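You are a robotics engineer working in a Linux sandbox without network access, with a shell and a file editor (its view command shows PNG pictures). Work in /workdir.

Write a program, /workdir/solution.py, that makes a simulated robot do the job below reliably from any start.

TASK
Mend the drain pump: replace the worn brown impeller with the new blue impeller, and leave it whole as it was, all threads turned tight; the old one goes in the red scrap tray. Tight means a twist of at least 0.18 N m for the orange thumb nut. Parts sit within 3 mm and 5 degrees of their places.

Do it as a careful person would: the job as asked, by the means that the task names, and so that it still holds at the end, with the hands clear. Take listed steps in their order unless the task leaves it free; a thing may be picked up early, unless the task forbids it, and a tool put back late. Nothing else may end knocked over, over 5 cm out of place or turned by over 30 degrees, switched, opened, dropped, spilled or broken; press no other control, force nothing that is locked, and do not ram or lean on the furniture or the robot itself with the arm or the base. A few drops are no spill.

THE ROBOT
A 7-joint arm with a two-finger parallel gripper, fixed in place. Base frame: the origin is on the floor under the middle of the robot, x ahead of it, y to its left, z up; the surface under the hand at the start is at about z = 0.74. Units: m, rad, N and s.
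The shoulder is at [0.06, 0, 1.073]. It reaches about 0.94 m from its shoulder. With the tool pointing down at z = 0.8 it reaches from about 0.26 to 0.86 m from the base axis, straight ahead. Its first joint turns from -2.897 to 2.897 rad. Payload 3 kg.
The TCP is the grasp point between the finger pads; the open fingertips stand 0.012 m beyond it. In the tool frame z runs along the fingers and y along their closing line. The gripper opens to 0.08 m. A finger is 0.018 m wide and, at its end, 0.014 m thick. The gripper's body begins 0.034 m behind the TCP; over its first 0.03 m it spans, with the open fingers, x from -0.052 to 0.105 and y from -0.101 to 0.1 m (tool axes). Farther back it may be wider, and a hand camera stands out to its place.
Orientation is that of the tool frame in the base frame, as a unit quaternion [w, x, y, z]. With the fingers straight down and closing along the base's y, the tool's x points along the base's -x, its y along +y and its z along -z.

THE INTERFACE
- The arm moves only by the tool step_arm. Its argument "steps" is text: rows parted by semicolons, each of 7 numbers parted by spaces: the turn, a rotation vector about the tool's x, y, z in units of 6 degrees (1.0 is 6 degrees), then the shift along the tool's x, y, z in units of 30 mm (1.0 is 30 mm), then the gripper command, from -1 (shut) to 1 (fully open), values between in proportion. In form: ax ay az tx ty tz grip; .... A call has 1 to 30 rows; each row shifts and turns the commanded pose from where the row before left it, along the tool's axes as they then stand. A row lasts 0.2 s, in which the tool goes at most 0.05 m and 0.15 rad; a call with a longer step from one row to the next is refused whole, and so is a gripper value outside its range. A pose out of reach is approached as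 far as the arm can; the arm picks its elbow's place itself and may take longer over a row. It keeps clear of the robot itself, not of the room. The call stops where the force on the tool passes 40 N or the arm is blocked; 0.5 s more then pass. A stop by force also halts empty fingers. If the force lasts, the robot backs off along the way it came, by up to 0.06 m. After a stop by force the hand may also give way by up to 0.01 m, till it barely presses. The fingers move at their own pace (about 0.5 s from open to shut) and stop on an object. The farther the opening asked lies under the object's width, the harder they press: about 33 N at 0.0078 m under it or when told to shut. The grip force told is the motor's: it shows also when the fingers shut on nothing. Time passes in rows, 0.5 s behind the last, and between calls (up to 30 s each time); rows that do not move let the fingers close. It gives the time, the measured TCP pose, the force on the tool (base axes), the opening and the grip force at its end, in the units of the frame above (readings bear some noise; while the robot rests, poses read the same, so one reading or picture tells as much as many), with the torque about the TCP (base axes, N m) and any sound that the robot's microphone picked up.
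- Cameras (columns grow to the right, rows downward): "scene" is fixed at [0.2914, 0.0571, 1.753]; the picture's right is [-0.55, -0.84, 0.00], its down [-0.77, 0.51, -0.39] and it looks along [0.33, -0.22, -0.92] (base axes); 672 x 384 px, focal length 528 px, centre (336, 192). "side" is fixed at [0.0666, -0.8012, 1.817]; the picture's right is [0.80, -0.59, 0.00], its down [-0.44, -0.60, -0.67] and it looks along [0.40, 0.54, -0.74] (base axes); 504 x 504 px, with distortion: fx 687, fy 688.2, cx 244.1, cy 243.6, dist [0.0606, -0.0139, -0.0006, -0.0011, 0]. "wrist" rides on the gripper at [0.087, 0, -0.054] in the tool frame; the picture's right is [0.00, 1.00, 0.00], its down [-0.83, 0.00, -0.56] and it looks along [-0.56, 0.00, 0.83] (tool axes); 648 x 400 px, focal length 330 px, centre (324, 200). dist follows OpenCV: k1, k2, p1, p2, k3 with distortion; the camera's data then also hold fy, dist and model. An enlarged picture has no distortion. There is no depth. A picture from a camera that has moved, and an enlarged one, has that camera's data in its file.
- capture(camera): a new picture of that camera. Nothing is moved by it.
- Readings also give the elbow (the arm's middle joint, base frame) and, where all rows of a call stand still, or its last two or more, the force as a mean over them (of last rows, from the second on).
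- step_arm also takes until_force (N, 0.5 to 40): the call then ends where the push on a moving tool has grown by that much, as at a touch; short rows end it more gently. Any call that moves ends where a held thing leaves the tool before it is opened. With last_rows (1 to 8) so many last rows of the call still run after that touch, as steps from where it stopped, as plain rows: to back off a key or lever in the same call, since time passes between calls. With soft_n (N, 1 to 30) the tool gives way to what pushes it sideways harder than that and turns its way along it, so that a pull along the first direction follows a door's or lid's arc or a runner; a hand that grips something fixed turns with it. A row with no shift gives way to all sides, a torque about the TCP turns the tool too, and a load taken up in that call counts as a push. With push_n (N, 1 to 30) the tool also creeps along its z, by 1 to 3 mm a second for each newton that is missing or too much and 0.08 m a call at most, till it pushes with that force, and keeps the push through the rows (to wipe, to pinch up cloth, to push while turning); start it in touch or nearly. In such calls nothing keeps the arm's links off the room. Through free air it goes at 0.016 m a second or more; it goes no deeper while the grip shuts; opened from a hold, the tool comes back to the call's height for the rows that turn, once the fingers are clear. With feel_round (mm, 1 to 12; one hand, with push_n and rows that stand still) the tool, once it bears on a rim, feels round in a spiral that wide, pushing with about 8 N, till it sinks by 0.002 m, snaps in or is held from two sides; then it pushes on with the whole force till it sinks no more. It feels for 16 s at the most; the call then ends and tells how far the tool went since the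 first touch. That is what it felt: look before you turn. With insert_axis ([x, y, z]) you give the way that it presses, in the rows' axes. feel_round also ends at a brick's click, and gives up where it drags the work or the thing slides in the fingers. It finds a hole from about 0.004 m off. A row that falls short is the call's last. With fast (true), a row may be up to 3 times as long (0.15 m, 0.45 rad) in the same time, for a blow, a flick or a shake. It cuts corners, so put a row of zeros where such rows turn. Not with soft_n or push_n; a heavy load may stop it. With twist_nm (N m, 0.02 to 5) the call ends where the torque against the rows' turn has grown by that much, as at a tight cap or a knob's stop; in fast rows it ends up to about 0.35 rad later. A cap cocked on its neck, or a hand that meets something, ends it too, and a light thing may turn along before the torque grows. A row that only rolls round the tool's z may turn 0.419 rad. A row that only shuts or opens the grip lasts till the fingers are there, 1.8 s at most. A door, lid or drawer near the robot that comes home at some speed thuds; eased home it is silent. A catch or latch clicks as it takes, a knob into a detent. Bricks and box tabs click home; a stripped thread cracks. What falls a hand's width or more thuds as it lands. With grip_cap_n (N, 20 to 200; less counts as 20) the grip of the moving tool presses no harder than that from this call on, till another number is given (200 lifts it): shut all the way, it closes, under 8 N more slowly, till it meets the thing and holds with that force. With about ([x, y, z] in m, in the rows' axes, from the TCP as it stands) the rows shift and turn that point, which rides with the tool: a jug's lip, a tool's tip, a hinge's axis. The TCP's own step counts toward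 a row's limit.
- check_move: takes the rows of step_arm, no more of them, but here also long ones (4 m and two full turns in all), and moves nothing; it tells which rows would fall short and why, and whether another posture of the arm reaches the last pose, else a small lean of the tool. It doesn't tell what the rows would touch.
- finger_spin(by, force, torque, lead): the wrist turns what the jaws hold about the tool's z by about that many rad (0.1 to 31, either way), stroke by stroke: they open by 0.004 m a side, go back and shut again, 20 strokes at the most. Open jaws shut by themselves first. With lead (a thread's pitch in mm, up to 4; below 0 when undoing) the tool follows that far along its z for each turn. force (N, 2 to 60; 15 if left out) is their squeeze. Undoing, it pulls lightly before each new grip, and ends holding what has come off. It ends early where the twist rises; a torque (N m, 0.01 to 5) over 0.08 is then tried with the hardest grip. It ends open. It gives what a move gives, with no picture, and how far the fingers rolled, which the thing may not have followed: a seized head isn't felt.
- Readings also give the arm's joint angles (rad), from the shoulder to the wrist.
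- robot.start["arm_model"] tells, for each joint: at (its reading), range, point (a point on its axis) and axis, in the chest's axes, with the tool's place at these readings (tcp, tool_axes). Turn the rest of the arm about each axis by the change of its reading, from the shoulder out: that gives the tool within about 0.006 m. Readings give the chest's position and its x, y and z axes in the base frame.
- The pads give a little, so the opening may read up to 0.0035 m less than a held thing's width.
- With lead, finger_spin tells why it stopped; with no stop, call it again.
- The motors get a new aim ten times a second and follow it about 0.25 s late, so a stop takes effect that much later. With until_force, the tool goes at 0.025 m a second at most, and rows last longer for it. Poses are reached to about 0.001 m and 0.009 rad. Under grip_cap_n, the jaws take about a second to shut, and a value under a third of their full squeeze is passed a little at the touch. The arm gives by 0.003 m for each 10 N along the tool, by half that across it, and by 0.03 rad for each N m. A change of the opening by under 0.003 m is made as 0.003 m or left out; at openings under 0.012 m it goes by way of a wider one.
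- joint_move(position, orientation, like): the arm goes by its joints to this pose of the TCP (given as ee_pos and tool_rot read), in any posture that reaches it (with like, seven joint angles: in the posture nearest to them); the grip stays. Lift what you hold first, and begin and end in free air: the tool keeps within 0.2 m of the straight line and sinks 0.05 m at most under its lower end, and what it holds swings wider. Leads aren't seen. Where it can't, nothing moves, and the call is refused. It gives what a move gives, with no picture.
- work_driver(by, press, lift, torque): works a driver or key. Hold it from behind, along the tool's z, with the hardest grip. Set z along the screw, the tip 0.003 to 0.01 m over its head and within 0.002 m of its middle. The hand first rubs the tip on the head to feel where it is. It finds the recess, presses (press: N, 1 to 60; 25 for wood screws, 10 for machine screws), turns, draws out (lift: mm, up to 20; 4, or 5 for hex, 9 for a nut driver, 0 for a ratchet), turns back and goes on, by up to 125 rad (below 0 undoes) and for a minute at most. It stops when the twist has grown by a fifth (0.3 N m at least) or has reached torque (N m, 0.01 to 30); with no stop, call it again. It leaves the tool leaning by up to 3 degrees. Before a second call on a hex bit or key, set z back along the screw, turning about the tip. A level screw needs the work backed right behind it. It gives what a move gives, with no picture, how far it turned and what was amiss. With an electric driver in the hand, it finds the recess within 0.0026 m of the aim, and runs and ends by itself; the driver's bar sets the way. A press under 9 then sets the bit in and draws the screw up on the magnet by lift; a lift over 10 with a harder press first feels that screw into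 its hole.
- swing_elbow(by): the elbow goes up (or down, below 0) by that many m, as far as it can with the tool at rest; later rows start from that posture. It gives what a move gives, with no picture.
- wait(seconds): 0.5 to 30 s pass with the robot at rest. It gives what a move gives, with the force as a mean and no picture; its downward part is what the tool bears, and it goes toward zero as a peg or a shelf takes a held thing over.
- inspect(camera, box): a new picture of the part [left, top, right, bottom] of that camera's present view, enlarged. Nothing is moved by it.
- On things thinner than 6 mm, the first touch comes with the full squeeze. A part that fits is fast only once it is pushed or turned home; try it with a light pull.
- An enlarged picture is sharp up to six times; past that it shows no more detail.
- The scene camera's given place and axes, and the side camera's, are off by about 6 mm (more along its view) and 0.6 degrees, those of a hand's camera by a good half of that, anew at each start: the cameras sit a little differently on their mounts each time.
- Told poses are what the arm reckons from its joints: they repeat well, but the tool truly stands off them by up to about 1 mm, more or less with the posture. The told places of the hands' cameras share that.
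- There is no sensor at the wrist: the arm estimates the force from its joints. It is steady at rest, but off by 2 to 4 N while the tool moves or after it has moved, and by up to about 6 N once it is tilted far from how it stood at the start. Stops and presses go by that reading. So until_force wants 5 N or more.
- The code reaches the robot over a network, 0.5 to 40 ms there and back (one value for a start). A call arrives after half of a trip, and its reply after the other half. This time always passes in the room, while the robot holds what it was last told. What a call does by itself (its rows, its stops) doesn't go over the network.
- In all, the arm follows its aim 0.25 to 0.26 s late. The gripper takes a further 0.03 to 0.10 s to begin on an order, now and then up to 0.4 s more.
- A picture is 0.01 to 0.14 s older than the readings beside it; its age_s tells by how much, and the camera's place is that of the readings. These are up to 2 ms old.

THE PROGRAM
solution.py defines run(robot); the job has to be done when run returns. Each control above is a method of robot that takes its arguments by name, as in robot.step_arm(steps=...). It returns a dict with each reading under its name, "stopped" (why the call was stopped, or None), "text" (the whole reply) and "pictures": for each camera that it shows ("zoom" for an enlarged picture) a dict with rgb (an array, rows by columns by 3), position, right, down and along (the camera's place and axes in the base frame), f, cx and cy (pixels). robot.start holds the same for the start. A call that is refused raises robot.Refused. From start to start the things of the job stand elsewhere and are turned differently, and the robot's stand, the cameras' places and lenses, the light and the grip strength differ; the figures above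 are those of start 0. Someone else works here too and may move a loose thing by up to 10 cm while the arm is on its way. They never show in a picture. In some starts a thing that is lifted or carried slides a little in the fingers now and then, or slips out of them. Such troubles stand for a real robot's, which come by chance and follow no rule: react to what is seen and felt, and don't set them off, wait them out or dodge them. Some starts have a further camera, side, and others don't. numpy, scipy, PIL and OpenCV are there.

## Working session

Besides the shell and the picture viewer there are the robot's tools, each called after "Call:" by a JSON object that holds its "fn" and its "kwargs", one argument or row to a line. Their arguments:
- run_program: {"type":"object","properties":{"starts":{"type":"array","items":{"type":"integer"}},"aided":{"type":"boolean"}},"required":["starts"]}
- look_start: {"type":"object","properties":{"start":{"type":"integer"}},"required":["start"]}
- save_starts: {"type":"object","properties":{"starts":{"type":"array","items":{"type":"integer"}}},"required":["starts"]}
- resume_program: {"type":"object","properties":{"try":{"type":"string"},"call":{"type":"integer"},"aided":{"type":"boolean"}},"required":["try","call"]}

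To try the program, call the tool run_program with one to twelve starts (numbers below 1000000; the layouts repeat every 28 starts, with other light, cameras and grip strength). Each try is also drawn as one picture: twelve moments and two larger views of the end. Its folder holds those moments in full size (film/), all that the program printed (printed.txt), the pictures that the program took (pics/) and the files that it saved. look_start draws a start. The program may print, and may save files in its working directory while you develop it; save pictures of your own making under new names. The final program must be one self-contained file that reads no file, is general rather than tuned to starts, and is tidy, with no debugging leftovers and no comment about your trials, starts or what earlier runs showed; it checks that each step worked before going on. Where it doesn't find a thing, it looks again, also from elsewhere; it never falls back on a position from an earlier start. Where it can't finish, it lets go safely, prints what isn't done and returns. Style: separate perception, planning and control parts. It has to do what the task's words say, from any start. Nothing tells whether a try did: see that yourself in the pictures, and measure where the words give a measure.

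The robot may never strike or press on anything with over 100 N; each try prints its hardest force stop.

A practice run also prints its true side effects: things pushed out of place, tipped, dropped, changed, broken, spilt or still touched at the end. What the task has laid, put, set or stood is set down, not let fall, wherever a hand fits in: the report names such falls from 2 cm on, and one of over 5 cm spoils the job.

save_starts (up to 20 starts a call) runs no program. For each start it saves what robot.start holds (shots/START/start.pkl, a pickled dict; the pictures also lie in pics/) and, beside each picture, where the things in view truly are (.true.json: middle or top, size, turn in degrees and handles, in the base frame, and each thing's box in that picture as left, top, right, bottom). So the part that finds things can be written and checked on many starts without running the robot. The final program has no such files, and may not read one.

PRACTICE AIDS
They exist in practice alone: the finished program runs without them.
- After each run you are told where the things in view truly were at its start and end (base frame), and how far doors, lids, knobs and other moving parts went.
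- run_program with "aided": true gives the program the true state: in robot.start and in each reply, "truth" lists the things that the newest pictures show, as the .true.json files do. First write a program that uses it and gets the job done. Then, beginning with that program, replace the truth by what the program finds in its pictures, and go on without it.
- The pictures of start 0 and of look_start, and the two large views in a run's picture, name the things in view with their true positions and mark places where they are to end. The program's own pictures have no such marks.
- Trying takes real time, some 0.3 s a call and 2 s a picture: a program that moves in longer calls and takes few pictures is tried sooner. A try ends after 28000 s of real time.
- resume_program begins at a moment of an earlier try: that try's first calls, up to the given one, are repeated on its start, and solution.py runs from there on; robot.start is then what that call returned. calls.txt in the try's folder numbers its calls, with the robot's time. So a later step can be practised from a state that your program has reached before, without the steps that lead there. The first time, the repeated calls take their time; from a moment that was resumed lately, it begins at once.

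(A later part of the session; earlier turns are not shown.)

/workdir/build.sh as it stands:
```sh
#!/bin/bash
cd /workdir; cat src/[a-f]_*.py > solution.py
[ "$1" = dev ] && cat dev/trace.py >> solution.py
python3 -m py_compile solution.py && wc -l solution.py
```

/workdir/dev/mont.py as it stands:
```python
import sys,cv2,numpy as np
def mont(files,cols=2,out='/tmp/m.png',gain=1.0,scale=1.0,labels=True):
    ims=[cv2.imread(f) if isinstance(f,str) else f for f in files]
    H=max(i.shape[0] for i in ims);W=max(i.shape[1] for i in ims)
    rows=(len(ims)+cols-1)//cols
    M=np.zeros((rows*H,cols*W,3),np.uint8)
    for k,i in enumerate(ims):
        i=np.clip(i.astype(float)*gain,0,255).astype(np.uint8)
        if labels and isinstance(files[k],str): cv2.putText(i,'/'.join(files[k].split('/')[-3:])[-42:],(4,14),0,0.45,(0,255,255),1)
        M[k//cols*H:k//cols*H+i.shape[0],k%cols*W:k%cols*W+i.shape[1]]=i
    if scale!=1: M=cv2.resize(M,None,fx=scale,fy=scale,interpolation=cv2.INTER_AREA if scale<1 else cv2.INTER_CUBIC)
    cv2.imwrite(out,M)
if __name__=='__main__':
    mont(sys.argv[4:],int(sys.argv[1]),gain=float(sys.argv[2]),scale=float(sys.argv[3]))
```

```bash
cd /workdir && ./build.sh dev && ls runs | tail -5 && cat dev/vis.py
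```

```text
1545 solution.py
011_start5
011_start6
011_start7
011_start8
011_start9
import pickle,json,glob,sys,time
sys.path.insert(0,'/workdir/dev')
for _f in sorted(glob.glob('/workdir/src/[a-f]_*.py')): exec(compile(open(_f).read(),_f,'exec'))
from mont import mont
np.set_printoptions(precision=2,suppress=True,linewidth=200)
def load(f,C=np.eye(4),wood=USUAL_WOOD):
    p=pickle.load(open('/workdir/runs/'+f+'.pkl','rb')); v=View(p,C,wood); v.pic=p
    if 'rot' in p:
        q=p['rot']; v.hand=pose(p['ee'],Rotation.from_quat([*q[1:],q[0]]).as_matrix()); v.fingers=moved(finger_solids(p['gap']),v.hand)
    return v
def tru(v,name): return sorted([t for t in v.pic['truth'] if name in t['name'] and 'centre' in t],key=lambda t:np.linalg.norm(np.array(t['centre'])-v.pic['ee']))
def draw(view,solids,blockers=(),k=1,gain=1.4,im=None,col=(0,255,0)):
    if im is None: im=cv2.resize(np.clip(view.rgb[:,:,::-1]*gain,0,255).astype(np.uint8),None,fx=k,fy=k,interpolation=cv2.INTER_CUBIC)
    if solids:
        P,_=outline(view,solids,list(blockers),0.002)
        for u in (view.project(P)+0.5)*k-0.5: cv2.circle(im,(int(u[0]*16),int(u[1]*16)),12,col,-1,cv2.LINE_AA,4)
    return im
def items0(): return [new_item(RING),new_item(COVER)]+[new_item(NUT,a) for a in STUD_ANGLES]
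def model_of(items): return PUMP_BODY+[s for i in items for s in i.solids(i.seat)]
```

Call:
{"fn": "run_program", "kwargs": {
  "starts": [0,1,2,3,5,8,9,14,18,19,23,25],
  "aided": true
}}

```text
start 0: the program ran to its end; ended at 930 s after 744 calls; force stops 0; side effects: none; picture: runs/012_start0/film.png
truly, at the start (base frame, m): pump body middle [0.57, -0.104, 0.79], turned -123.0 degrees; blue impeller middle [0.632, 0.212, 0.761], turned 21.0 degrees; seal ring middle [0.57, -0.104, 0.819], turned -123.0 degrees; pump cover middle [0.581, -0.111, 0.846], turned -123.0 degrees; orange thumb nut middle [0.613, -0.132, 0.84], turned -123.0 degrees; orange thumb nut middle [0.572, -0.052, 0.84], turned -123.0 degrees; orange thumb nut middle [0.523, -0.128, 0.84], turned -123.0 degrees; scrap top [0.632, -0.363, 0.744], turned -113.0 degrees
truly, at the end (base frame, m): pump body middle [0.572, -0.105, 0.79], turned -122.0 degrees; blue impeller middle [0.572, -0.106, 0.815], turned -178.0 degrees; seal ring middle [0.573, -0.105, 0.819], turned -125.0 degrees; pump cover middle [0.583, -0.112, 0.846], turned -122.0 degrees; orange thumb nut middle [0.473, -0.253, 0.748], turned -22.0 degrees; orange thumb nut middle [0.511, 0.061, 0.748], turned -93.0 degrees; orange thumb nut middle [0.413, -0.198, 0.748], turned 103.0 degrees; worn brown impeller middle [0.629, -0.365, 0.761], turned -134.0 degrees; scrap top [0.632, -0.363, 0.744], turned -113.0 degrees; red scrap tray middle [0.632, -0.363, 0.754], turned -113.0 degrees
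Stopped: the thumb nut had slid in the fingers. Not done: tighten nut 1; tighten nut 2; tighten nut 3.

start 1: the program ran to its end; ended at 627 s after 442 calls; force stops 0; side effects: none; picture: runs/012_start1/film.png
truly, at the start (base frame, m): pump body middle [0.35, 0.605, 0.79], turned -21.0 degrees; blue impeller middle [-0.022, 0.642, 0.761], turned 28.0 degrees; pump cover middle [0.355, 0.617, 0.846], turned -21.0 degrees; orange thumb nut middle [0.369, 0.653, 0.84], turned -21.0 degrees; orange thumb nut middle [0.298, 0.597, 0.84], turned -21.0 degrees; orange thumb nut middle [0.382, 0.564, 0.84], turned -21.0 degrees; scrap top [0.592, 0.667, 0.744], turned 10.0 degrees
truly, at the end (base frame, m): pump body middle [0.35, 0.605, 0.79], turned -22.0 degrees; blue impeller middle [-0.022, 0.642, 0.761], turned 28.0 degrees; seal ring middle [0.35, 0.605, 0.819], turned -22.0 degrees; pump cover middle [0.46, 0.407, 0.759], turned -23.0 degrees; orange thumb nut middle [0.264, 0.446, 0.748], turned 4.0 degrees; orange thumb nut middle [0.334, 0.425, 0.748], turned 100.0 degrees; orange thumb nut middle [0.205, 0.494, 0.748], turned 111.0 degrees; worn brown impeller middle [0.35, 0.604, 0.815], turned -21.0 degrees; scrap top [0.592, 0.667, 0.744], turned 10.0 degrees
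Stopped: the seal ring was not found. Not done: take out the seal ring; put the worn impeller in the scrap tray; fit the new impeller; fit the seal ring; fit the cover; tighten nut 1; tighten nut 2; tighten nut 3.

start 2: the program ran to its end; ended at 1416 s after 939 calls; force stops 0; side effects: none; picture: runs/012_start2/film.png
truly, at the start (base frame, m): pump body middle [0.618, 0.017, 0.79], turned -109.0 degrees; blue impeller middle [0.633, 0.237, 0.761], turned 91.0 degrees; seal ring middle [0.618, 0.017, 0.819], turned -109.0 degrees; pump cover middle [0.63, 0.012, 0.846], turned -109.0 degrees; orange thumb nut middle [0.667, 0.0, 0.84], turned -109.0 degrees; orange thumb nut middle [0.607, 0.068, 0.84], turned -109.0 degrees; orange thumb nut middle [0.578, -0.018, 0.84], turned -109.0 degrees; scrap top [0.639, -0.366, 0.744], turned -111.0 degrees
truly, at the end (base frame, m): pump body middle [0.616, 0.017, 0.79], turned -110.0 degrees; blue impeller middle [0.617, 0.017, 0.815], turned -129.0 degrees; seal ring middle [0.616, 0.018, 0.819], turned -109.0 degrees; pump cover middle [0.629, 0.013, 0.846], turned -111.0 degrees; orange thumb nut middle [0.665, 0.0, 0.839], turned -10.0 degrees; orange thumb nut middle [0.607, 0.068, 0.84], turned -74.0 degrees; orange thumb nut middle [0.577, -0.017, 0.84], turned -40.0 degrees; worn brown impeller middle [0.636, -0.367, 0.761], turned -170.0 degrees; scrap top [0.639, -0.366, 0.744], turned -111.0 degrees; pump leaflet middle [0.868, -0.038, 0.873], turned -88.0 degrees; spares tray middle [0.605, 0.212, 0.748], turned -95.0 degrees; red scrap tray middle [0.639, -0.366, 0.754], turned -111.0 degrees
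The impeller is replaced, the nuts are tight and the worn impeller is in the scrap tray.

start 3: the program ran to its end; ended at 547 s after 363 calls; force stops 0; side effects: none; picture: runs/012_start3/film.png
truly, at the start (base frame, m): pump body middle [0.179, 0.614, 0.79], turned 54.0 degrees; blue impeller middle [-0.173, 0.724, 0.761], turned -165.0 degrees; seal ring middle [0.179, 0.614, 0.819], turned 54.0 degrees; pump cover middle [0.168, 0.622, 0.846], turned 54.0 degrees; orange thumb nut middle [0.137, 0.645, 0.84], turned 54.0 degrees; orange thumb nut middle [0.173, 0.562, 0.84], turned 54.0 degrees; orange thumb nut middle [0.226, 0.635, 0.84], turned 54.0 degrees; scrap top [0.412, 0.723, 0.744], turned 6.0 degrees
truly, at the end (base frame, m): pump body middle [0.187, 0.583, 0.79], turned 46.0 degrees; blue impeller middle [-0.173, 0.724, 0.761], turned -165.0 degrees; seal ring middle [-0.017, 0.619, 0.747], turned 35.0 degrees; pump cover middle [0.405, 0.542, 0.759], turned -11.0 degrees; orange thumb nut middle [0.058, 0.48, 0.748], turned 148.0 degrees; orange thumb nut middle [0.309, 0.448, 0.748], turned -8.0 degrees; orange thumb nut middle [0.009, 0.534, 0.748], turned 48.0 degrees; worn brown impeller middle [-0.019, 0.459, 0.757], turned 45.0 degrees; scrap top [0.412, 0.723, 0.744], turned 6.0 degrees; spares tray middle [-0.162, 0.755, 0.748], turned 10.0 degrees
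Stopped: there is no room to set the worn impeller down. Not done: put the worn impeller in the scrap tray; fit the new impeller; fit the seal ring; fit the cover; tighten nut 1; tighten nut 2; tighten nut 3.

start 5: the program ran to its end; ended at 491 s after 318 calls; force stops 0; side effects: none; picture: runs/012_start5/film.png
truly, at the start (base frame, m): pump body middle [0.652, -0.342, 0.79], turned -59.0 degrees; blue impeller middle [0.665, -0.021, 0.761], turned -52.0 degrees; seal ring middle [0.652, -0.342, 0.819], turned -59.0 degrees; pump cover middle [0.663, -0.335, 0.846], turned -59.0 degrees; orange thumb nut middle [0.697, -0.315, 0.84], turned -59.0 degrees; orange thumb nut middle [0.607, -0.317, 0.84], turned -59.0 degrees; orange thumb nut middle [0.653, -0.394, 0.84], turned -59.0 degrees; scrap top [0.605, -0.601, 0.744], turned -105.0 degrees; spares tray middle [0.652, 0.011, 0.748], turned -89.0 degrees
truly, at the end (base frame, m): pump body middle [0.652, -0.342, 0.79], turned -59.0 degrees; blue impeller middle [0.665, -0.021, 0.761], turned -52.0 degrees; seal ring middle [0.636, -0.158, 0.747], turned -34.0 degrees; pump cover middle [0.485, -0.437, 0.759], turned -112.0 degrees; orange thumb nut middle [0.502, -0.242, 0.748], turned 69.0 degrees; orange thumb nut middle [0.455, -0.309, 0.748], turned -2.0 degrees; orange thumb nut middle [0.554, -0.186, 0.748], turned -38.0 degrees; worn brown impeller middle [0.476, -0.162, 0.757], turned -90.0 degrees; scrap top [0.605, -0.601, 0.744], turned -105.0 degrees; spares tray middle [0.652, 0.011, 0.748], turned -89.0 degrees; pump leaflet middle [0.881, -0.259, 0.873], turned -93.0 degrees
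Stopped: there is no room to set the worn impeller down. Not done: put the worn impeller in the scrap tray; fit the new impeller; fit the seal ring; fit the cover; tighten nut 1; tighten nut 2; tighten nut 3.

start 8: the program ran to its end; ended at 550 s after 371 calls; force stops 1, the hardest at 40 N; side effects: none; picture: runs/012_start8/film.png
truly, at the start (base frame, m): pump body middle [0.229, 0.704, 0.79], turned 40.0 degrees; blue impeller middle [-0.097, 0.763, 0.761], turned 116.0 degrees; seal ring middle [0.229, 0.704, 0.819], turned 40.0 degrees; pump cover middle [0.22, 0.714, 0.846], turned 40.0 degrees; orange thumb nut middle [0.195, 0.743, 0.84], turned 40.0 degrees; orange thumb nut middle [0.211, 0.655, 0.84], turned 40.0 degrees; orange thumb nut middle [0.28, 0.713, 0.84], turned 40.0 degrees; scrap top [0.473, 0.757, 0.744], turned -1.0 degrees
truly, at the end (base frame, m): pump body middle [0.238, 0.7, 0.79], turned 47.0 degrees; blue impeller middle [-0.097, 0.763, 0.761], turned 116.0 degrees; seal ring middle [0.238, 0.701, 0.819], turned 48.0 degrees; pump cover middle [0.359, 0.567, 0.759], turned 0.0 degrees; orange thumb nut middle [0.164, 0.533, 0.748], turned -146.0 degrees; orange thumb nut middle [0.24, 0.517, 0.748], turned 68.0 degrees; orange thumb nut middle [0.105, 0.574, 0.748], turned -60.0 degrees; worn brown impeller middle [0.238, 0.7, 0.815], turned 46.0 degrees; scrap top [0.473, 0.757, 0.744], turned -1.0 degrees; pump leaflet middle [0.171, 0.984, 0.873], turned 10.0 degrees
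Stopped: there is no way to take the seal ring. Not done: take out the seal ring; put the worn impeller in the scrap tray; fit the new impeller; fit the seal ring; fit the cover; tighten nut 1; tighten nut 2; tighten nut 3.

start 9: the program ran to its end; ended at 199 s after 153 calls; force stops 0; side effects: none; picture: runs/012_start9/film.png
truly, at the start (base frame, m): pump body middle [0.185, 0.601, 0.79], turned 26.0 degrees; blue impeller middle [-0.093, 0.688, 0.761], turned 77.0 degrees; seal ring middle [0.185, 0.601, 0.819], turned 26.0 degrees; pump cover middle [0.179, 0.613, 0.846], turned 26.0 degrees; orange thumb nut middle [0.162, 0.648, 0.84], turned 26.0 degrees; orange thumb nut middle [0.156, 0.558, 0.84], turned 26.0 degrees; orange thumb nut middle [0.237, 0.598, 0.84], turned 26.0 degrees; scrap top [0.539, 0.733, 0.744], turned -36.0 degrees; spares tray middle [-0.061, 0.661, 0.748], turned -4.0 degrees
truly, at the end (base frame, m): pump body middle [0.185, 0.601, 0.79], turned 26.0 degrees; blue impeller middle [-0.093, 0.688, 0.761], turned 77.0 degrees; seal ring middle [0.185, 0.601, 0.819], turned 27.0 degrees; pump cover middle [0.179, 0.613, 0.846], turned 27.0 degrees; orange thumb nut middle [0.26, 0.435, 0.748], turned 83.0 degrees; orange thumb nut middle [0.156, 0.558, 0.84], turned 26.0 degrees; orange thumb nut middle [0.237, 0.598, 0.84], turned 26.0 degrees; worn brown impeller middle [0.185, 0.601, 0.815], turned 26.0 degrees; scrap top [0.539, 0.733, 0.744], turned -36.0 degrees; spares tray middle [-0.061, 0.661, 0.748], turned -4.0 degrees
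Stopped: there is no way to take the thumb nut. Not done: take off nut 2; take off nut 3; take off the cover; take out the seal ring; put the worn impeller in the scrap tray; fit the new impeller; fit the seal ring; fit the cover; tighten nut 1; tighten nut 2; tighten nut 3.

start 14: the program ran to its end; ended at 663 s after 516 calls; force stops 0; side effects: none; picture: runs/012_start14/film.png
truly, at the start (base frame, m): pump body middle [0.097, 0.746, 0.79], turned -11.0 degrees; blue impeller middle [-0.141, 0.742, 0.761], turned -13.0 degrees; pump cover middle [0.1, 0.759, 0.846], turned -11.0 degrees; orange thumb nut middle [0.108, 0.797, 0.84], turned -11.0 degrees; orange thumb nut middle [0.048, 0.729, 0.84], turned -11.0 degrees; orange thumb nut middle [0.136, 0.711, 0.84], turned -11.0 degrees; scrap top [0.486, 0.666, 0.744], turned 22.0 degrees; red scrap tray middle [0.486, 0.666, 0.754], turned 22.0 degrees
truly, at the end (base frame, m): pump body middle [0.098, 0.745, 0.79], turned -12.0 degrees; blue impeller middle [0.099, 0.746, 0.815], turned 45.0 degrees; seal ring middle [0.098, 0.744, 0.819], turned -12.0 degrees; pump cover middle [0.283, 0.618, 0.759], turned 0.0 degrees; orange thumb nut middle [0.093, 0.558, 0.748], turned 148.0 degrees; orange thumb nut middle [0.024, 0.58, 0.748], turned 139.0 degrees; orange thumb nut middle [0.164, 0.569, 0.748], turned 112.0 degrees; worn brown impeller middle [0.471, 0.638, 0.761], turned -11.0 degrees; scrap top [0.486, 0.666, 0.744], turned 22.0 degrees
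Stopped: the fingers met something on their way down. Not done: fit the seal ring; fit the cover; tighten nut 1; tighten nut 2; tighten nut 3.

start 18: the program ran to its end; ended at 1583 s after 1092 calls; force stops 1, the hardest at 40 N; side effects: none; picture: runs/012_start18/film.png
truly, at the start (base frame, m): pump body middle [0.639, -0.032, 0.79], turned -82.0 degrees; blue impeller middle [0.638, 0.16, 0.761], turned 77.0 degrees; seal ring middle [0.639, -0.032, 0.819], turned -82.0 degrees; pump cover middle [0.652, -0.03, 0.846], turned -82.0 degrees; orange thumb nut middle [0.69, -0.025, 0.84], turned -82.0 degrees; orange thumb nut middle [0.607, 0.009, 0.84], turned -82.0 degrees; orange thumb nut middle [0.62, -0.081, 0.84], turned -82.0 degrees; worn brown impeller middle [0.639, -0.032, 0.815], turned -82.0 degrees; scrap top [0.606, -0.361, 0.744], turned -107.0 degrees; spares tray middle [0.61, 0.165, 0.748], turned -90.0 degrees
truly, at the end (base frame, m): pump body middle [0.628, -0.033, 0.79], turned -84.0 degrees; blue impeller middle [0.628, -0.033, 0.815], turned 89.0 degrees; seal ring middle [0.628, -0.033, 0.819], turned 95.0 degrees; pump cover middle [0.642, -0.031, 0.846], turned -85.0 degrees; orange thumb nut middle [0.68, -0.028, 0.839], turned -81.0 degrees; orange thumb nut middle [0.598, 0.009, 0.84], turned -170.0 degrees; orange thumb nut middle [0.607, -0.081, 0.84], turned 22.0 degrees; worn brown impeller middle [0.606, -0.363, 0.761], turned 171.0 degrees; scrap top [0.606, -0.361, 0.744], turned -107.0 degrees; pump leaflet middle [0.898, -0.083, 0.873], turned -85.0 degrees; spares tray middle [0.61, 0.165, 0.748], turned -90.0 degrees; red scrap tray middle [0.606, -0.361, 0.754], turned -107.0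 degrees
The impeller is replaced, the nuts are tight and the worn impeller is in the scrap tray.

start 19: the program ran to its end; ended at 505 s after 322 calls; force stops 0; side effects: none; picture: runs/012_start19/film.png
truly, at the start (base frame, m): pump body middle [0.67, 0.228, 0.79], turned 24.0 degrees; blue impeller middle [0.447, 0.522, 0.761], turned 68.0 degrees; seal ring middle [0.67, 0.228, 0.819], turned 24.0 degrees; pump cover middle [0.664, 0.24, 0.846], turned 24.0 degrees; orange thumb nut middle [0.648, 0.275, 0.84], turned 24.0 degrees; orange thumb nut middle [0.64, 0.186, 0.84], turned 24.0 degrees; orange thumb nut middle [0.722, 0.223, 0.84], turned 24.0 degrees; worn brown impeller middle [0.67, 0.228, 0.815], turned 24.0 degrees; scrap top [0.914, 0.072, 0.744], turned -35.0 degrees
truly, at the end (base frame, m): pump body middle [0.67, 0.229, 0.79], turned 25.0 degrees; blue impeller middle [0.447, 0.522, 0.761], turned 68.0 degrees; seal ring middle [0.62, 0.402, 0.747], turned 90.0 degrees; pump cover middle [0.614, 0.016, 0.759], turned 55.0 degrees; orange thumb nut middle [0.488, 0.21, 0.748], turned 112.0 degrees; orange thumb nut middle [0.525, 0.121, 0.748], turned -109.0 degrees; orange thumb nut middle [0.488, 0.284, 0.748], turned 132.0 degrees; worn brown impeller middle [0.443, 0.138, 0.757], turned 45.0 degrees; scrap top [0.914, 0.072, 0.744], turned -35.0 degrees; spares tray middle [0.465, 0.485, 0.748], turned -39.0 degrees
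Stopped: there is no room to set the worn impeller down. Not done: put the worn impeller in the scrap tray; fit the new impeller; fit the seal ring; fit the cover; tighten nut 1; tighten nut 2; tighten nut 3.

start 23: the program ran to its end; ended at 715 s after 411 calls; force stops 0; side effects: none; picture: runs/012_start23/film.png
truly, at the start (base frame, m): pump body middle [0.591, -0.06, 0.79], turned -86.0 degrees; blue impeller middle [0.634, 0.094, 0.761], turned -50.0 degrees; seal ring middle [0.591, -0.06, 0.819], turned -86.0 degrees; pump cover middle [0.604, -0.059, 0.846], turned -86.0 degrees; orange thumb nut middle [0.643, -0.056, 0.84], turned -86.0 degrees; orange thumb nut middle [0.562, -0.016, 0.84], turned -86.0 degrees; orange thumb nut middle [0.568, -0.106, 0.84], turned -86.0 degrees; worn brown impeller middle [0.591, -0.06, 0.815], turned -86.0 degrees; scrap top [0.573, -0.452, 0.744], turned -122.0 degrees; spares tray middle [0.61, 0.115, 0.748], turned -90.0 degrees
truly, at the end (base frame, m): pump body middle [0.578, -0.049, 0.79], turned -82.0 degrees; blue impeller middle [0.634, 0.094, 0.761], turned -50.0 degrees; seal ring middle [0.57, -0.246, 0.747], turned -34.0 degrees; pump cover middle [0.408, -0.038, 0.759], turned -79.0 degrees; orange thumb nut middle [0.484, -0.216, 0.748], turned -84.0 degrees; orange thumb nut middle [0.458, 0.091, 0.748], turned 19.0 degrees; orange thumb nut middle [0.428, -0.162, 0.748], turned 23.0 degrees; worn brown impeller middle [0.667, -0.23, 0.757], turned -112.0 degrees; scrap top [0.573, -0.452, 0.744], turned -122.0 degrees; pump leaflet middle [0.892, -0.145, 0.873], turned -89.0 degrees; red scrap tray middle [0.573, -0.452, 0.754], turned -122.0 degrees; spares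 tray middle [0.61, 0.115, 0.748], turned -90.0 degrees; yellow t-shirt middle [0.868, -0.571, 0.776], its own corners (two of the hem, then the upper outer ends) [[0.789, -0.575, 0.745], [0.861, -0.567, 0.745], [0.917, -0.669, 0.745], [0.813, -0.494, 0.745]], the middle of its top edge [0.952, -0.594, 0.749], 20% lying open
Stopped: the worn impeller met something on its way down. Not done: put the worn impeller in the scrap tray; fit the new impeller; fit the seal ring; fit the cover; tighten nut 1; tighten nut 2; tighten nut 3.

start 25: the program ran to its end; ended at 615 s after 437 calls; force stops 0; side effects: none; picture: runs/012_start25/film.png
truly, at the start (base frame, m): pump body middle [0.657, -0.007, 0.79], turned -114.0 degrees; blue impeller middle [0.639, 0.168, 0.761], turned -116.0 degrees; seal ring middle [0.657, -0.007, 0.819], turned -114.0 degrees; pump cover middle [0.669, -0.012, 0.846], turned -114.0 degrees; orange thumb nut middle [0.705, -0.028, 0.84], turned -114.0 degrees; orange thumb nut middle [0.652, 0.045, 0.84], turned -114.0 degrees; orange thumb nut middle [0.615, -0.037, 0.84], turned -114.0 degrees; scrap top [0.595, -0.384, 0.744], turned -104.0 degrees; spares tray middle [0.608, 0.213, 0.748], turned -94.0 degrees
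truly, at the end (base frame, m): pump body middle [0.656, -0.009, 0.79], turned -114.0 degrees; blue impeller middle [0.656, -0.009, 0.815], turned 78.0 degrees; seal ring middle [0.658, -0.009, 0.823], turned -120.0 degrees; pump cover middle [0.635, -0.186, 0.759], turned -34.0 degrees; orange thumb nut middle [0.523, -0.129, 0.748], turned 13.0 degrees; orange thumb nut middle [0.493, 0.075, 0.748], turned -6.0 degrees; orange thumb nut middle [0.481, -0.053, 0.748], turned 3.0 degrees; worn brown impeller middle [0.593, -0.386, 0.761], turned 170.0 degrees; scrap top [0.595, -0.384, 0.744], turned -104.0 degrees; pump leaflet middle [0.9, -0.095, 0.873], turned -86.0 degrees; spares tray middle [0.608, 0.213, 0.748], turned -94.0 degrees
Stopped: there is no way to take the seal ring. Not done: fit the seal ring; fit the cover; tighten nut 1; tighten nut 2; tighten nut 3.
```

```bash
cd /workdir/runs && for s in 0 1 2 3 5 8 9 14 18 19 23 25; do echo "== $s"; grep -E '!!|CAL|END' 012_start$s/log.txt | cut -c1-210 | head -12; done
```

```text
== 0
  48.9 c38 CAL [ 1.03 -3.47 -2.13] [-0.1  -0.44  0.03] wood [ 0.07 -0.2   4.61] pump [572.3 -104.4 740.0 y-122.9 t0.0] tray [629.6 -360.2 744.0 y66.8 t0.0] spare [635.6 214.0 740.0 y21.8 t0.0]
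 546.2 c338 !! SETBACK in insert the new impeller had slid in the fingers [([0.359, -0.134, 0.757], -147.0, 0)]
 617.3 c420 !! SETBACK in insert the seal ring did not go down on its seat [([0.574, -0.106, 0.828], -45.0, 7)]
 630.8 c435 !! SETBACK in insert the seal ring had slid in the fingers [([0.68, 0.041, 0.747], -2.0, 0)]
 746.2 c558 !! SETBACK in insert the thumb nut had slid in the fingers [([0.47, -0.255, 0.748], 12.0, 0), ([0.511, 0.061, 0.748], -93.0, 0), ([0.413, -0.198, 0.748], 103.0, 0)]
 782.6 c595 !! SETBACK in insert the thumb nut had slid in the fingers [([0.463, -0.257, 0.748], 12.0, 0), ([0.511, 0.061, 0.748], -93.0, 0), ([0.413, -0.198, 0.748], 103.0, 0)]
 819.0 c632 !! SETBACK in insert the thumb nut had slid in the fingers [([0.471, -0.254, 0.748], 11.0, 0), ([0.511, 0.061, 0.748], -93.0, 0), ([0.413, -0.198, 0.748], 103.0, 0)]
 855.1 c669 !! SETBACK in insert the thumb nut had slid in the fingers [([0.472, -0.253, 0.748], 1.0, 0), ([0.511, 0.061, 0.748], -93.0, 0), ([0.413, -0.198, 0.748], 103.0, 0)]
 889.9 c704 !! SETBACK in insert the thumb nut had slid in the fingers [([0.474, -0.254, 0.748], -10.0, 0), ([0.511, 0.061, 0.748], -93.0, 0), ([0.413, -0.198, 0.748], 103.0, 0)]
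 926.5 c741 !! SETBACK in insert the thumb nut had slid in the fingers [([0.473, -0.253, 0.748], -22.0, 0), ([0.511, 0.061, 0.748], -93.0, 0), ([0.413, -0.198, 0.748], 103.0, 0)]
 929.6 c744 END cpu 35
== 1
  49.5 c39 CAL [-2.44 -0.76 -1.13] [ 0.19  0.11 -0.51] wood [ 0.1  -0.22  4.62] pump [349.9 605.3 740.0 y-21.3 t0.0] tray [585.1 664.2 744.0 y10.5 t0.0] spare [-25.3 643.3 740.0 y27.8 t0.0]
 440.2 c244 !! SETBACK in see_load the seal ring is not in the fingers [([0.35, 0.605, 0.819], -22.0, 0)]
 459.2 c271 !! SETBACK in reach_loose there is no way to take the seal ring [([0.35, 0.605, 0.819], -22.0, 0)]
 484.5 c305 !! SETBACK in reach_loose there is no way to take the seal ring [([0.35, 0.605, 0.819], -22.0, 0)]
 552.5 c364 !! SETBACK in find_item the seal ring was not found []
 573.0 c386 !! SETBACK in reach_loose there is no way to take the seal ring [([0.35, 0.605, 0.819], -22.0, 0)]
 626.1 c441 !! SETBACK in find_item the seal ring was not found []
 626.8 c442 END cpu 34
== 2
  59.2 c38 CAL [ 1.71 -1.13  7.61] [-0.08 -0.42 -0.13] wood [ 0.07 -0.19  4.62] pump [618.6 16.6 740.0 y-108.8 t0.0] tray [636.8 -355.3 744.0 y68.8 t0.0] spare [634.2 238.4 744.0 y0.3 t0.0]
 595.5 c390 !! SETBACK in insert the seal ring did not go down on its seat [([0.619, 0.016, 0.829], -108.0, 1)]
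1001.8 c652 !! SETBACK in screw_down the nut does not get tight [([0.668, 0.002, 0.839], -10.0, 0), ([0.608, 0.069, 0.84], -75.0, 0), ([0.583, -0.163, 0.748], 26.0, 0)]
1080.6 c726 !! SETBACK in insert the thumb nut did not go down on its seat [([0.667, 0.003, 0.839], -9.0, 0), ([0.607, 0.07, 0.84], -75.0, 0), ([0.579, -0.016, 0.852], 21.0, 2)]
1093.3 c741 !! SETBACK in insert the thumb nut had slid in the fingers [([0.667, 0.003, 0.839], -9.0, 0), ([0.607, 0.07, 0.84], -75.0, 0), ([0.523, -0.134, 0.748], 12.0, 0)]
1239.9 c828 !! SETBACK in screw_down the nut does not get tight [([0.667, 0.002, 0.839], -9.0, 0), ([0.607, 0.07, 0.84], -74.0, 0), ([0.579, -0.016, 0.84], -28.0, 0)]
1354.6 c898 !! SETBACK in screw_down the nut does not get tight [([0.666, 0.001, 0.839], -9.0, 0), ([0.607, 0.069, 0.84], -74.0, 0), ([0.578, -0.017, 0.84], -38.0, 0)]
1415.8 c939 END cpu 48
== 3
  46.5 c39 CAL [ 1.76 -0.46 -0.29] [0.15 0.02 0.39] wood [ 0.12 -0.2   4.66] pump [178.0 614.7 740.0 y53.7 t0.0] tray [405.1 717.8 744.0 y6.2 t0.0] spare [-177.1 725.7 740.0 y15.3 t0.0]
 186.7 c113 !! SETBACK in unscrew the fingers did not close on the nut [([0.058, 0.48, 0.748], 148.0, 0), ([0.174, 0.533, 0.841], -28.0, 0), ([0.236, 0.599, 0.84], 46.0, 0)]
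 197.2 c122 !! SETBACK in see_pump the pump was not where it had been 
 523.4 c329 !! SETBACK in set_down there is no room to set the worn impeller down [([0.391, 0.687, 0.957], -25.0, 0)]
 525.0 c333 !! SETBACK in set_down there is no room to set the worn impeller down [([0.397, 0.692, 0.957], -25.0, 0)]
 526.5 c337 !! SETBACK in set_down there is no room to set the worn impeller down [([0.397, 0.692, 0.957], -25.0, 0)]
 528.0 c341 !! SETBACK in set_down there is no room to set the worn impeller down [([0.397, 0.692, 0.957], -25.0, 0)]
 529.6 c345 !! SETBACK in set_down there is no room to set the worn impeller down [([0.397, 0.692, 0.957], -25.0, 0)]
 531.2 c349 !! SETBACK in set_down there is no room to set the worn impeller down [([0.397, 0.692, 0.957], -25.0, 0)]
 546.6 c363 END cpu 20
== 5
  44.7 c38 CAL [ 3.21 -0.7  -0.46] [-0.32 -0.29  0.05] wood [ 0.16 -0.27  4.67] pump [652.2 -341.6 740.0 y-58.8 t0.0] tray [604.0 -594.9 744.0 y74.9 t0.0] spare [666.1 -15.6 740.0 y37.8 t0.0]
 468.3 c284 !! SETBACK in set_down there is no room to set the worn impeller down [([0.581, -0.571, 0.957], -138.0, 2)]
 469.9 c288 !! SETBACK in set_down there is no room to set the worn impeller down [([0.581, -0.576, 0.957], -138.0, 2)]
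 471.4 c292 !! SETBACK in set_down there is no room to set the worn impeller down [([0.582, -0.575, 0.956], -138.0, 2)]
 472.9 c296 !! SETBACK in set_down there is no room to set the worn impeller down [([0.581, -0.575, 0.956], -138.0, 2)]
 474.4 c300 !! SETBACK in set_down there is no room to set the worn impeller down [([0.581, -0.575, 0.957], -137.0, 2)]
 475.9 c304 !! SETBACK in set_down there is no room to set the worn impeller down [([0.581, -0.575, 0.956], -138.0, 2)]
 491.4 c318 END cpu 17
== 8
  44.6 c39 CAL [-2.3  -1.54  3.13] [-0.53  0.07 -0.08] wood [ 0.1  -0.15  4.77] pump [229.8 703.6 740.0 y40.4 t0.0] tray [469.6 754.2 744.0 y179.2 t0.0] spare [-96.9 762.5 744.0 y26.3 t0.0]
 156.3 c91 !! SETBACK in see_load the thumb nut is not in the fingers [([0.165, 0.531, 0.748], -151.0, 0), ([0.211, 0.655, 0.84], 40.0, 0), ([0.28, 0.713, 0.84], 40.0, 0)]
 197.3 c133 !! SETBACK in reach_fitted the fingers met something on their way down [([0.164, 0.533, 0.748], -146.0, 0), ([0.211, 0.655, 0.84], 40.0, 0), ([0.28, 0.713, 0.84], 40.0, 0)]
 218.2 c155 !! SETBACK in unscrew the nut does not turn [([0.164, 0.533, 0.748], -146.0, 0), ([0.217, 0.652, 0.84], -165.0, 0), ([0.282, 0.714, 0.84], 44.0, 0)]
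 522.5 c321 !! SETBACK in see_load the seal ring is not in the fingers [([0.238, 0.701, 0.819], 48.0, 0)]
 530.6 c334 !! SETBACK in reach_loose there is no way to take the seal ring [([0.238, 0.701, 0.819], 48.0, 0)]
 535.5 c343 !! SETBACK in reach_loose there is no way to take the seal ring [([0.238, 0.701, 0.819], 48.0, 0)]
 540.0 c352 !! SETBACK in reach_loose there is no way to take the seal ring [([0.238, 0.701, 0.819], 48.0, 0)]
 544.3 c361 !! SETBACK in reach_loose there is no way to take the seal ring [([0.238, 0.701, 0.819], 48.0, 0)]
 548.7 c370 !! SETBACK in reach_loose there is no way to take the seal ring [([0.238, 0.701, 0.819], 48.0, 0)]
 549.8 c371 END cpu 18
== 9
  44.0 c39 CAL [-1.34 -2.71 -2.01] [-0.11 -0.13  0.15] wood [ 0.13 -0.2   4.8 ] pump [186.3 601.3 740.0 y26.1 t0.0] tray [532.1 723.8 744.0 y53.8 t0.0] spare [-94.8 690.5 740.0 y-13.3 t0.0]
 170.1 c100 !! SETBACK in reach_fitted the thumb nut is not on its seat [([0.26, 0.435, 0.748], 83.0, 0), ([0.156, 0.558, 0.84], 26.0, 0), ([0.237, 0.598, 0.84], 26.0, 0)]
 180.8 c116 !! SETBACK in reach_loose there is no way to take the thumb nut [([0.26, 0.435, 0.748], 83.0, 0), ([0.156, 0.558, 0.84], 26.0, 0), ([0.237, 0.598, 0.84], 26.0, 0)]
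 185.2 c125 !! SETBACK in reach_loose there is no way to take the thumb nut [([0.26, 0.435, 0.748], 83.0, 0), ([0.156, 0.558, 0.84], 26.0, 0), ([0.237, 0.598, 0.84], 26.0, 0)]
 189.3 c134 !! SETBACK in reach_loose there is no way to take the thumb nut [([0.26, 0.435, 0.748], 83.0, 0), ([0.156, 0.558, 0.84], 26.0, 0), ([0.237, 0.598, 0.84], 26.0, 0)]
 193.6 c143 !! SETBACK in reach_loose there is no way to take the thumb nut [([0.26, 0.435, 0.748], 83.0, 0), ([0.156, 0.558, 0.84], 26.0, 0), ([0.237, 0.598, 0.84], 26.0, 0)]
 197.8 c152 !! SETBACK in reach_loose there is no way to take the thumb nut [([0.26, 0.435, 0.748], 83.0, 0), ([0.156, 0.558, 0.84], 26.0, 0), ([0.237, 0.598, 0.84], 26.0, 0)]
 199.0 c153 END cpu 12
== 14
  44.1 c38 CAL [ 1.23 -1.58 -5.29] [ 0.23 -0.18 -0.02] wood [ 0.08 -0.19  4.54] pump [99.1 745.5 740.0 y-11.5 t0.0] tray [476.1 662.7 744.0 y21.7 t0.0] spare [-139.9 742.9 744.0 y-13.3 t0.0]
 562.7 c391 !! SETBACK in insert the seal ring did not go down on its seat [([0.098, 0.746, 0.828], -12.0, 0)]
 584.0 c419 !! SETBACK in insert the seal ring did not go down on its seat [([0.098, 0.746, 0.828], -12.0, 2)]
 585.4 c421 !! SETBACK in see_load the seal ring is not in the fingers [([0.098, 0.744, 0.819], -12.0, 0)]
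 602.6 c444 !! SETBACK in reach_loose there is no way to take the seal ring [([0.098, 0.744, 0.819], -12.0, 0)]
 628.2 c468 !! SETBACK in reach_loose the fingers met something on their way down [([0.098, 0.744, 0.819], -12.0, 0)]
 661.8 c515 !! SETBACK in reach_loose the fingers met something on their way down []
 662.7 c516 END cpu 24
== 18
  52.5 c39 CAL [-0.03 -1.51  8.27] [ 0.23 -0.3  -0.23] wood [ 0.03 -0.16  4.83] pump [640.1 -33.0 740.0 y-81.9 t0.0] tray [606.9 -355.7 744.0 y72.7 t0.0] spare [639.0 161.5 740.0 y-13.6 t0.0]
 199.5 c118 !! SETBACK in unscrew the fingers did not close on the nut [([0.504, -0.16, 0.748], -64.0, 0), ([0.604, 0.01, 0.84], 110.0, 0), ([0.617, -0.08, 0.84], -82.0, 0)]
 226.1 c141 !! SETBACK in unscrew the fingers did not close on the nut [([0.504, -0.16, 0.748], -64.0, 0), ([0.593, 0.012, 0.841], -39.0, 0), ([0.605, -0.077, 0.84], -83.0, 0)]
 602.2 c402 !! SETBACK in reach_loose the seal ring is not between the fingers [([0.578, -0.211, 0.747], 32.0, 0)]
 654.0 c459 !! SETBACK in insert the seal ring did not go down on its seat [([0.627, -0.03, 0.828], 110.0, 7)]
 669.5 c476 !! SETBACK in insert the seal ring had slid in the fingers [([0.674, -0.205, 0.747], -157.0, 0)]
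 785.5 c604 !! SETBACK in see_load the thumb nut is not in the fingers [([0.508, -0.174, 0.906], -66.0, 0), ([0.472, 0.071, 0.748], -98.0, 0), ([0.459, -0.103, 0.748], 8.0, 0)]
 805.8 c629 !! SETBACK in see_load the thumb nut is not in the fingers [([0.541, -0.147, 0.751], -32.0, 0), ([0.472, 0.071, 0.748], -98.0, 0), ([0.459, -0.103, 0.748], 8.0, 0)]
 841.9 c664 !! SETBACK in see_load the thumb nut is not in the fingers [([0.519, -0.168, 0.754], -53.0, 0), ([0.472, 0.071, 0.748], -98.0, 0), ([0.459, -0.103, 0.748], 8.0, 0)]
 879.8 c707 !! SETBACK in insert the thumb nut did not go down on its seat [([0.678, -0.024, 0.853], 116.0, 0), ([0.472, 0.071, 0.748], -98.0, 0), ([0.459, -0.103, 0.748], 8.0, 0)]
1035.4 c782 !! SETBACK in screw_down the nut does not get tight [([0.68, -0.024, 0.839], -80.0, 0), ([0.472, 0.071, 0.748], -98.0, 0), ([0.459, -0.103, 0.748], 8.0, 0)]
1456.2 c1016 !! SETBACK in screw_down the nut does not get tight [([0.681, -0.024, 0.839], -79.0, 0), ([0.598, 0.009, 0.84], -168.0, 0), ([0.61, -0.08, 0.84], 42.0, 0)]
== 19
  46.8 c38 CAL [-1.8   2.32  2.26] [ 0.07 -0.08  0.1 ] wood [ 0.07 -0.18  4.75] pump [670.9 227.1 740.0 y24.5 t0.0] tray [905.8 73.9 744.0 y144.8 t0.0] spare [447.4 525.3 740.0 y-22.1 t0.0]
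 479.0 c288 !! SETBACK in set_down there is no room to set the worn impeller down [([0.84, 0.068, 0.957], 36.0, 1)]
 481.4 c292 !! SETBACK in set_down there is no room to set the worn impeller down [([0.84, 0.066, 0.956], 35.0, 1)]
 483.1 c296 !! SETBACK in set_down there is no room to set the worn impeller down [([0.84, 0.064, 0.957], 36.0, 0)]
 484.7 c300 !! SETBACK in set_down there is no room to set the worn impeller down [([0.84, 0.066, 0.957], 35.0, 1)]
 486.4 c304 !! SETBACK in set_down there is no room to set the worn impeller down [([0.839, 0.065, 0.956], 35.0, 0)]
 488.1 c308 !! SETBACK in set_down there is no room to set the worn impeller down [([0.84, 0.066, 0.956], 36.0, 0)]
 504.5 c322 END cpu 17
== 23
  55.6 c39 CAL [ 0.82 -2.64  5.41] [-0.19  0.11 -0.03] wood [ 0.12 -0.23  4.44] pump [589.8 -60.2 740.1 y-86.3 t0.0] tray [570.6 -444.1 744.0 y57.9 t0.0] spare [632.1 95.0 740.0 y40.2 t0.0]
 204.1 c116 !! SETBACK in unscrew the fingers did not close on the nut [([0.484, -0.216, 0.748], -84.0, 0), ([0.549, -0.009, 0.84], 117.0, 0), ([0.559, -0.098, 0.84], -83.0, 0)]
 545.5 c320 !! SETBACK in set_down the worn impeller met something on its way down [([0.576, -0.436, 0.812], -162.0, 1)]
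 573.1 c335 !! SETBACK in set_down the worn impeller met something on its way down [([0.577, -0.433, 0.812], -162.0, 0)]
 605.1 c350 !! SETBACK in set_down the worn impeller met something on its way down [([0.578, -0.433, 0.785], -164.0, 1)]
 635.0 c365 !! SETBACK in set_down the worn impeller met something on its way down [([0.578, -0.432, 0.797], -163.0, 0)]
 668.9 c382 !! SETBACK in set_down the worn impeller met something on its way down [([0.577, -0.434, 0.786], -164.0, 1)]
 699.6 c397 !! SETBACK in set_down the worn impeller met something on its way down [([0.579, -0.435, 0.791], -164.0, 1)]
 714.8 c411 END cpu 28
== 25
  48.3 c39 CAL [-1.6   2.57 -2.92] [ 0.08 -0.04 -0.21] wood [ 0.1  -0.18  4.76] pump [657.0 -8.2 740.0 y-114.4 t0.0] tray [595.1 -375.8 744.0 y76.3 t0.0] spare [638.5 167.9 744.0 y-25.7 t0.0]
 590.8 c397 !! SETBACK in insert the seal ring did not go down on its seat [([0.658, -0.009, 0.829], -120.0, 6)]
 592.0 c399 !! SETBACK in see_load the seal ring is not in the fingers [([0.658, -0.009, 0.823], -120.0, 7)]
 599.1 c409 !! SETBACK in reach_loose there is no way to take the seal ring [([0.658, -0.009, 0.823], -120.0, 7)]
 603.9 c418 !! SETBACK in reach_loose there is no way to take the seal ring [([0.658, -0.009, 0.823], -120.0, 7)]
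 608.7 c427 !! SETBACK in reach_loose there is no way to take the seal ring [([0.658, -0.009, 0.823], -120.0, 7)]
 613.7 c436 !! SETBACK in reach_loose there is no way to take the seal ring [([0.658, -0.009, 0.823], -120.0, 7)]
 614.9 c437 END cpu 22
```

View /workdir/runs/012_start2/film.png

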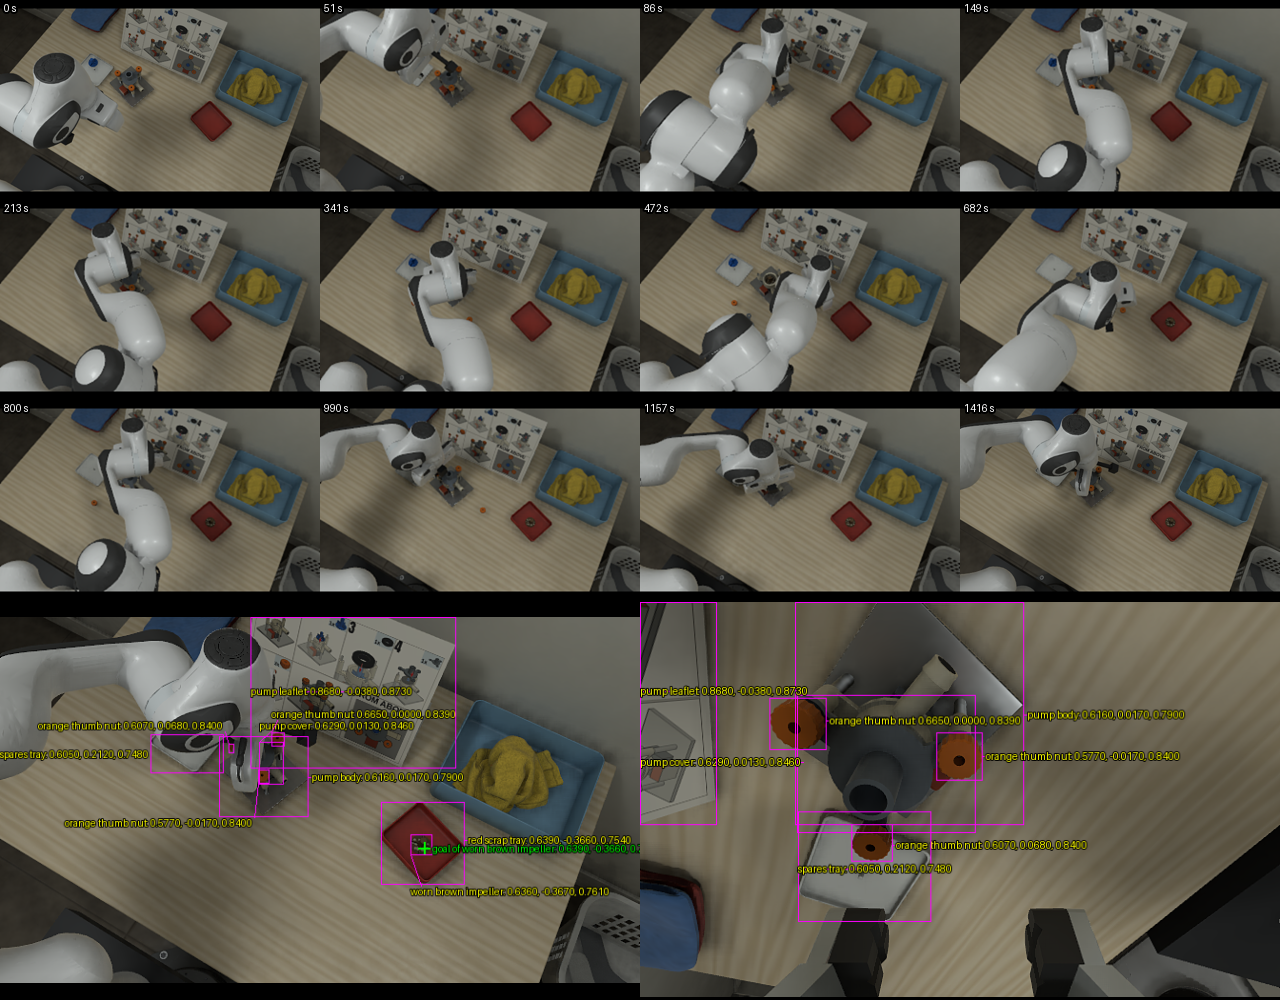

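```bash
cd /workdir/runs && awk '$2>="c0"' 012_start3/log.txt | grep -n "" | sed -n '/ c9[0-9] /,/ c116 /p' | cut -c1-200 | head -60
```

```text
110: 159.8 c90     arm 14 {'until_force': 5} [0.0583, 0.4798, 0.7576] F [-0.4, 0.4, -0.3] Mz 0.16 gap 0.0234 39.6 q7 0.913 STOP stopped in row 14: the force on the tool changed by as much as was ask
111: 160.7 c91     arm 1  [0.0583, 0.4798, 0.7576] F [-0.5, 0.6, -0.5] Mz 0.16 gap 0.0333 0.0 q7 0.913 
112: 161.8 c92     arm 3  [0.0576, 0.4798, 0.7876] F [0.8, 0.1, -1.3] Mz -0.09 gap 0.0333 0.1 q7 0.841 
113: 162.7 c93     arm 2  [0.058, 0.4796, 0.8374] F [0.8, 1.1, -0.9] Mz -0.14 gap 0.0333 0.1 q7 0.703 
114: 162.7 c94    look 94 f763
115: 162.7 c94     track 2 [57.7 479.9 740.0 y146.4 t0.0] e1.00 c0.88 0.0s
116: 162.7 c94     on_support thumb nut [57.7 479.9 740.0 y146.4 t0.0] e0.99 c0.88 0.1s
117: 162.7 c94 > park thumb nut
118: 162.7 c94 > unscrew thumb nut
119: 162.7 c94 > reach_fitted thumb nut
120: 164.0 c95     arm 3  [0.0583, 0.4796, 0.9148] F [1.0, -0.2, 0.4] Mz -0.08 gap 0.0333 0.0 q7 0.405 
121: 166.7 c96     arm 11  [0.172, 0.563, 0.9157] F [0.3, 0.3, 0.4] Mz 0.03 gap 0.0333 0.0 q7 1.724 
122: 167.4 c97     arm 1  [0.1728, 0.5633, 0.9157] F [0.7, -0.2, 0.1] Mz -0.02 gap 0.0333 0.0 q7 1.707 
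123: 167.4 c98    look 98 f382
124: 167.4 c98     track 31 [177.2 615.0 740.0 y54.2 t0.0] e0.90 c0.79 0.2s
125: 167.4 c98    PUMP [177.0 615.1 740.0 y54.1 t0.0] [([0.177, 0.614, 0.79], 54.0, 0)]
126: 167.4 c98     on_seat thumb nut [171.7 563.2 831.4 y54.1 t0.3] e0.95 c0.78 0.1s
127: 167.4 c98    SEAT thumb nut -0.55
128: 168.6 c99     arm 1  [0.1727, 0.5634, 0.9157] F [0.6, -0.2, 0.2] Mz -0.02 gap 0.0333 0.0 q7 1.705 
129: 169.5 c100     arm 2  [0.1716, 0.5628, 0.8762] F [-0.7, 0.2, -0.5] Mz 0.07 gap 0.0333 0.0 q7 1.766 
130: 170.2 c101     arm 1  [0.1719, 0.5638, 0.878] F [-0.5, 0.3, -0.6] Mz -0.02 gap 0.0333 0.1 q7 1.765 
131: 172.3 c102     arm 8 {'until_force': 8} [0.1717, 0.5629, 0.85] F [-0.3, -0.3, 0.5] Mz 0.22 gap 0.0333 0.2 q7 1.805 
132: 173.1 c103     arm 1  [0.1718, 0.5628, 0.8498] F [-0.3, -1.3, 3.5] Mz 0.14 gap 0.0333 0.0 q7 1.794 
133: 173.8 c104     arm 1  [0.1717, 0.5628, 0.8493] F [1.2, -1.8, 3.1] Mz 0.12 gap 0.033 0.0 q7 1.799 
134: 174.6 c105     arm 1  [0.1715, 0.563, 0.8491] F [-1.0, -4.3, 3.9] Mz 0.15 gap 0.033 0.0 q7 1.798 
135: 175.3 c106     arm 1  [0.1715, 0.5629, 0.8492] F [-0.7, -3.6, 2.2] Mz 0.18 gap 0.033 0.1 q7 1.796 
136: 176.0 c107     arm 1  [0.1714, 0.5629, 0.8493] F [-1.1, -3.7, 2.0] Mz 0.18 gap 0.033 0.0 q7 1.796 
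137: 176.0 c108    look 108 f330
138: 176.8 c109     arm 1  [0.1712, 0.5632, 0.8492] F [-1.5, -5.4, 1.9] Mz 0.12 gap 0.0326 0.1 q7 1.803 
139: 177.6 c110     arm 1  [0.1722, 0.5631, 0.8495] F [-3.9, -6.2, 2.9] Mz 0.21 gap 0.0326 0.1 q7 1.792 
140: 179.5 c111     arm 6 {'grip_cap_n': 200} [0.1737, 0.5628, 0.8499] F [1.6, -5.0, 3.6] Mz 0.14 gap 0.025 40.1 q7 1.494 
141: 182.3 c112     arm 11  [0.1728, 0.561, 0.8502] F [-1.0, -10.6, 2.8] Mz 0.07 gap 0.025 39.9 q7 -2.665 
142: 186.7 c113     arm 16 {'grip_cap_n': 200} [0.1738, 0.5639, 0.8504] F [-1.0, 1.2, -1.2] Mz 0.1 gap 0.0 31.3 q7 1.178 
143: 186.7 c113 !! SETBACK in unscrew the fingers did not close on the nut [([0.058, 0.48, 0.748], 148.0, 0), ([0.174, 0.533, 0.841], -28.0, 0), ([0.236, 0.599, 0.84], 46.0, 0)]
144: 186.7 c113 > back_off 
145: 187.9 c114     arm 1  [0.1735, 0.5648, 0.8505] F [-1.1, 4.0, -1.0] Mz 0.09 gap 0.0077 0.0 q7 1.176 
146: 189.0 c115     arm 3  [0.1733, 0.5644, 0.9145] F [-0.5, -0.4, 0.1] Mz -0.11 gap 0.008 0.0 q7 1.089 
147: 189.0 c115 > park thumb nut
148: 189.0 c115 > unscrew thumb nut
149: 189.0 c115 > reach_fitted thumb nut
150: 190.6 c116     arm 5  [0.1718, 0.5636, 0.9154] F [-0.8, 0.7, -1.8] Mz -0.04 gap 0.008 0.1 q7 1.712 
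```

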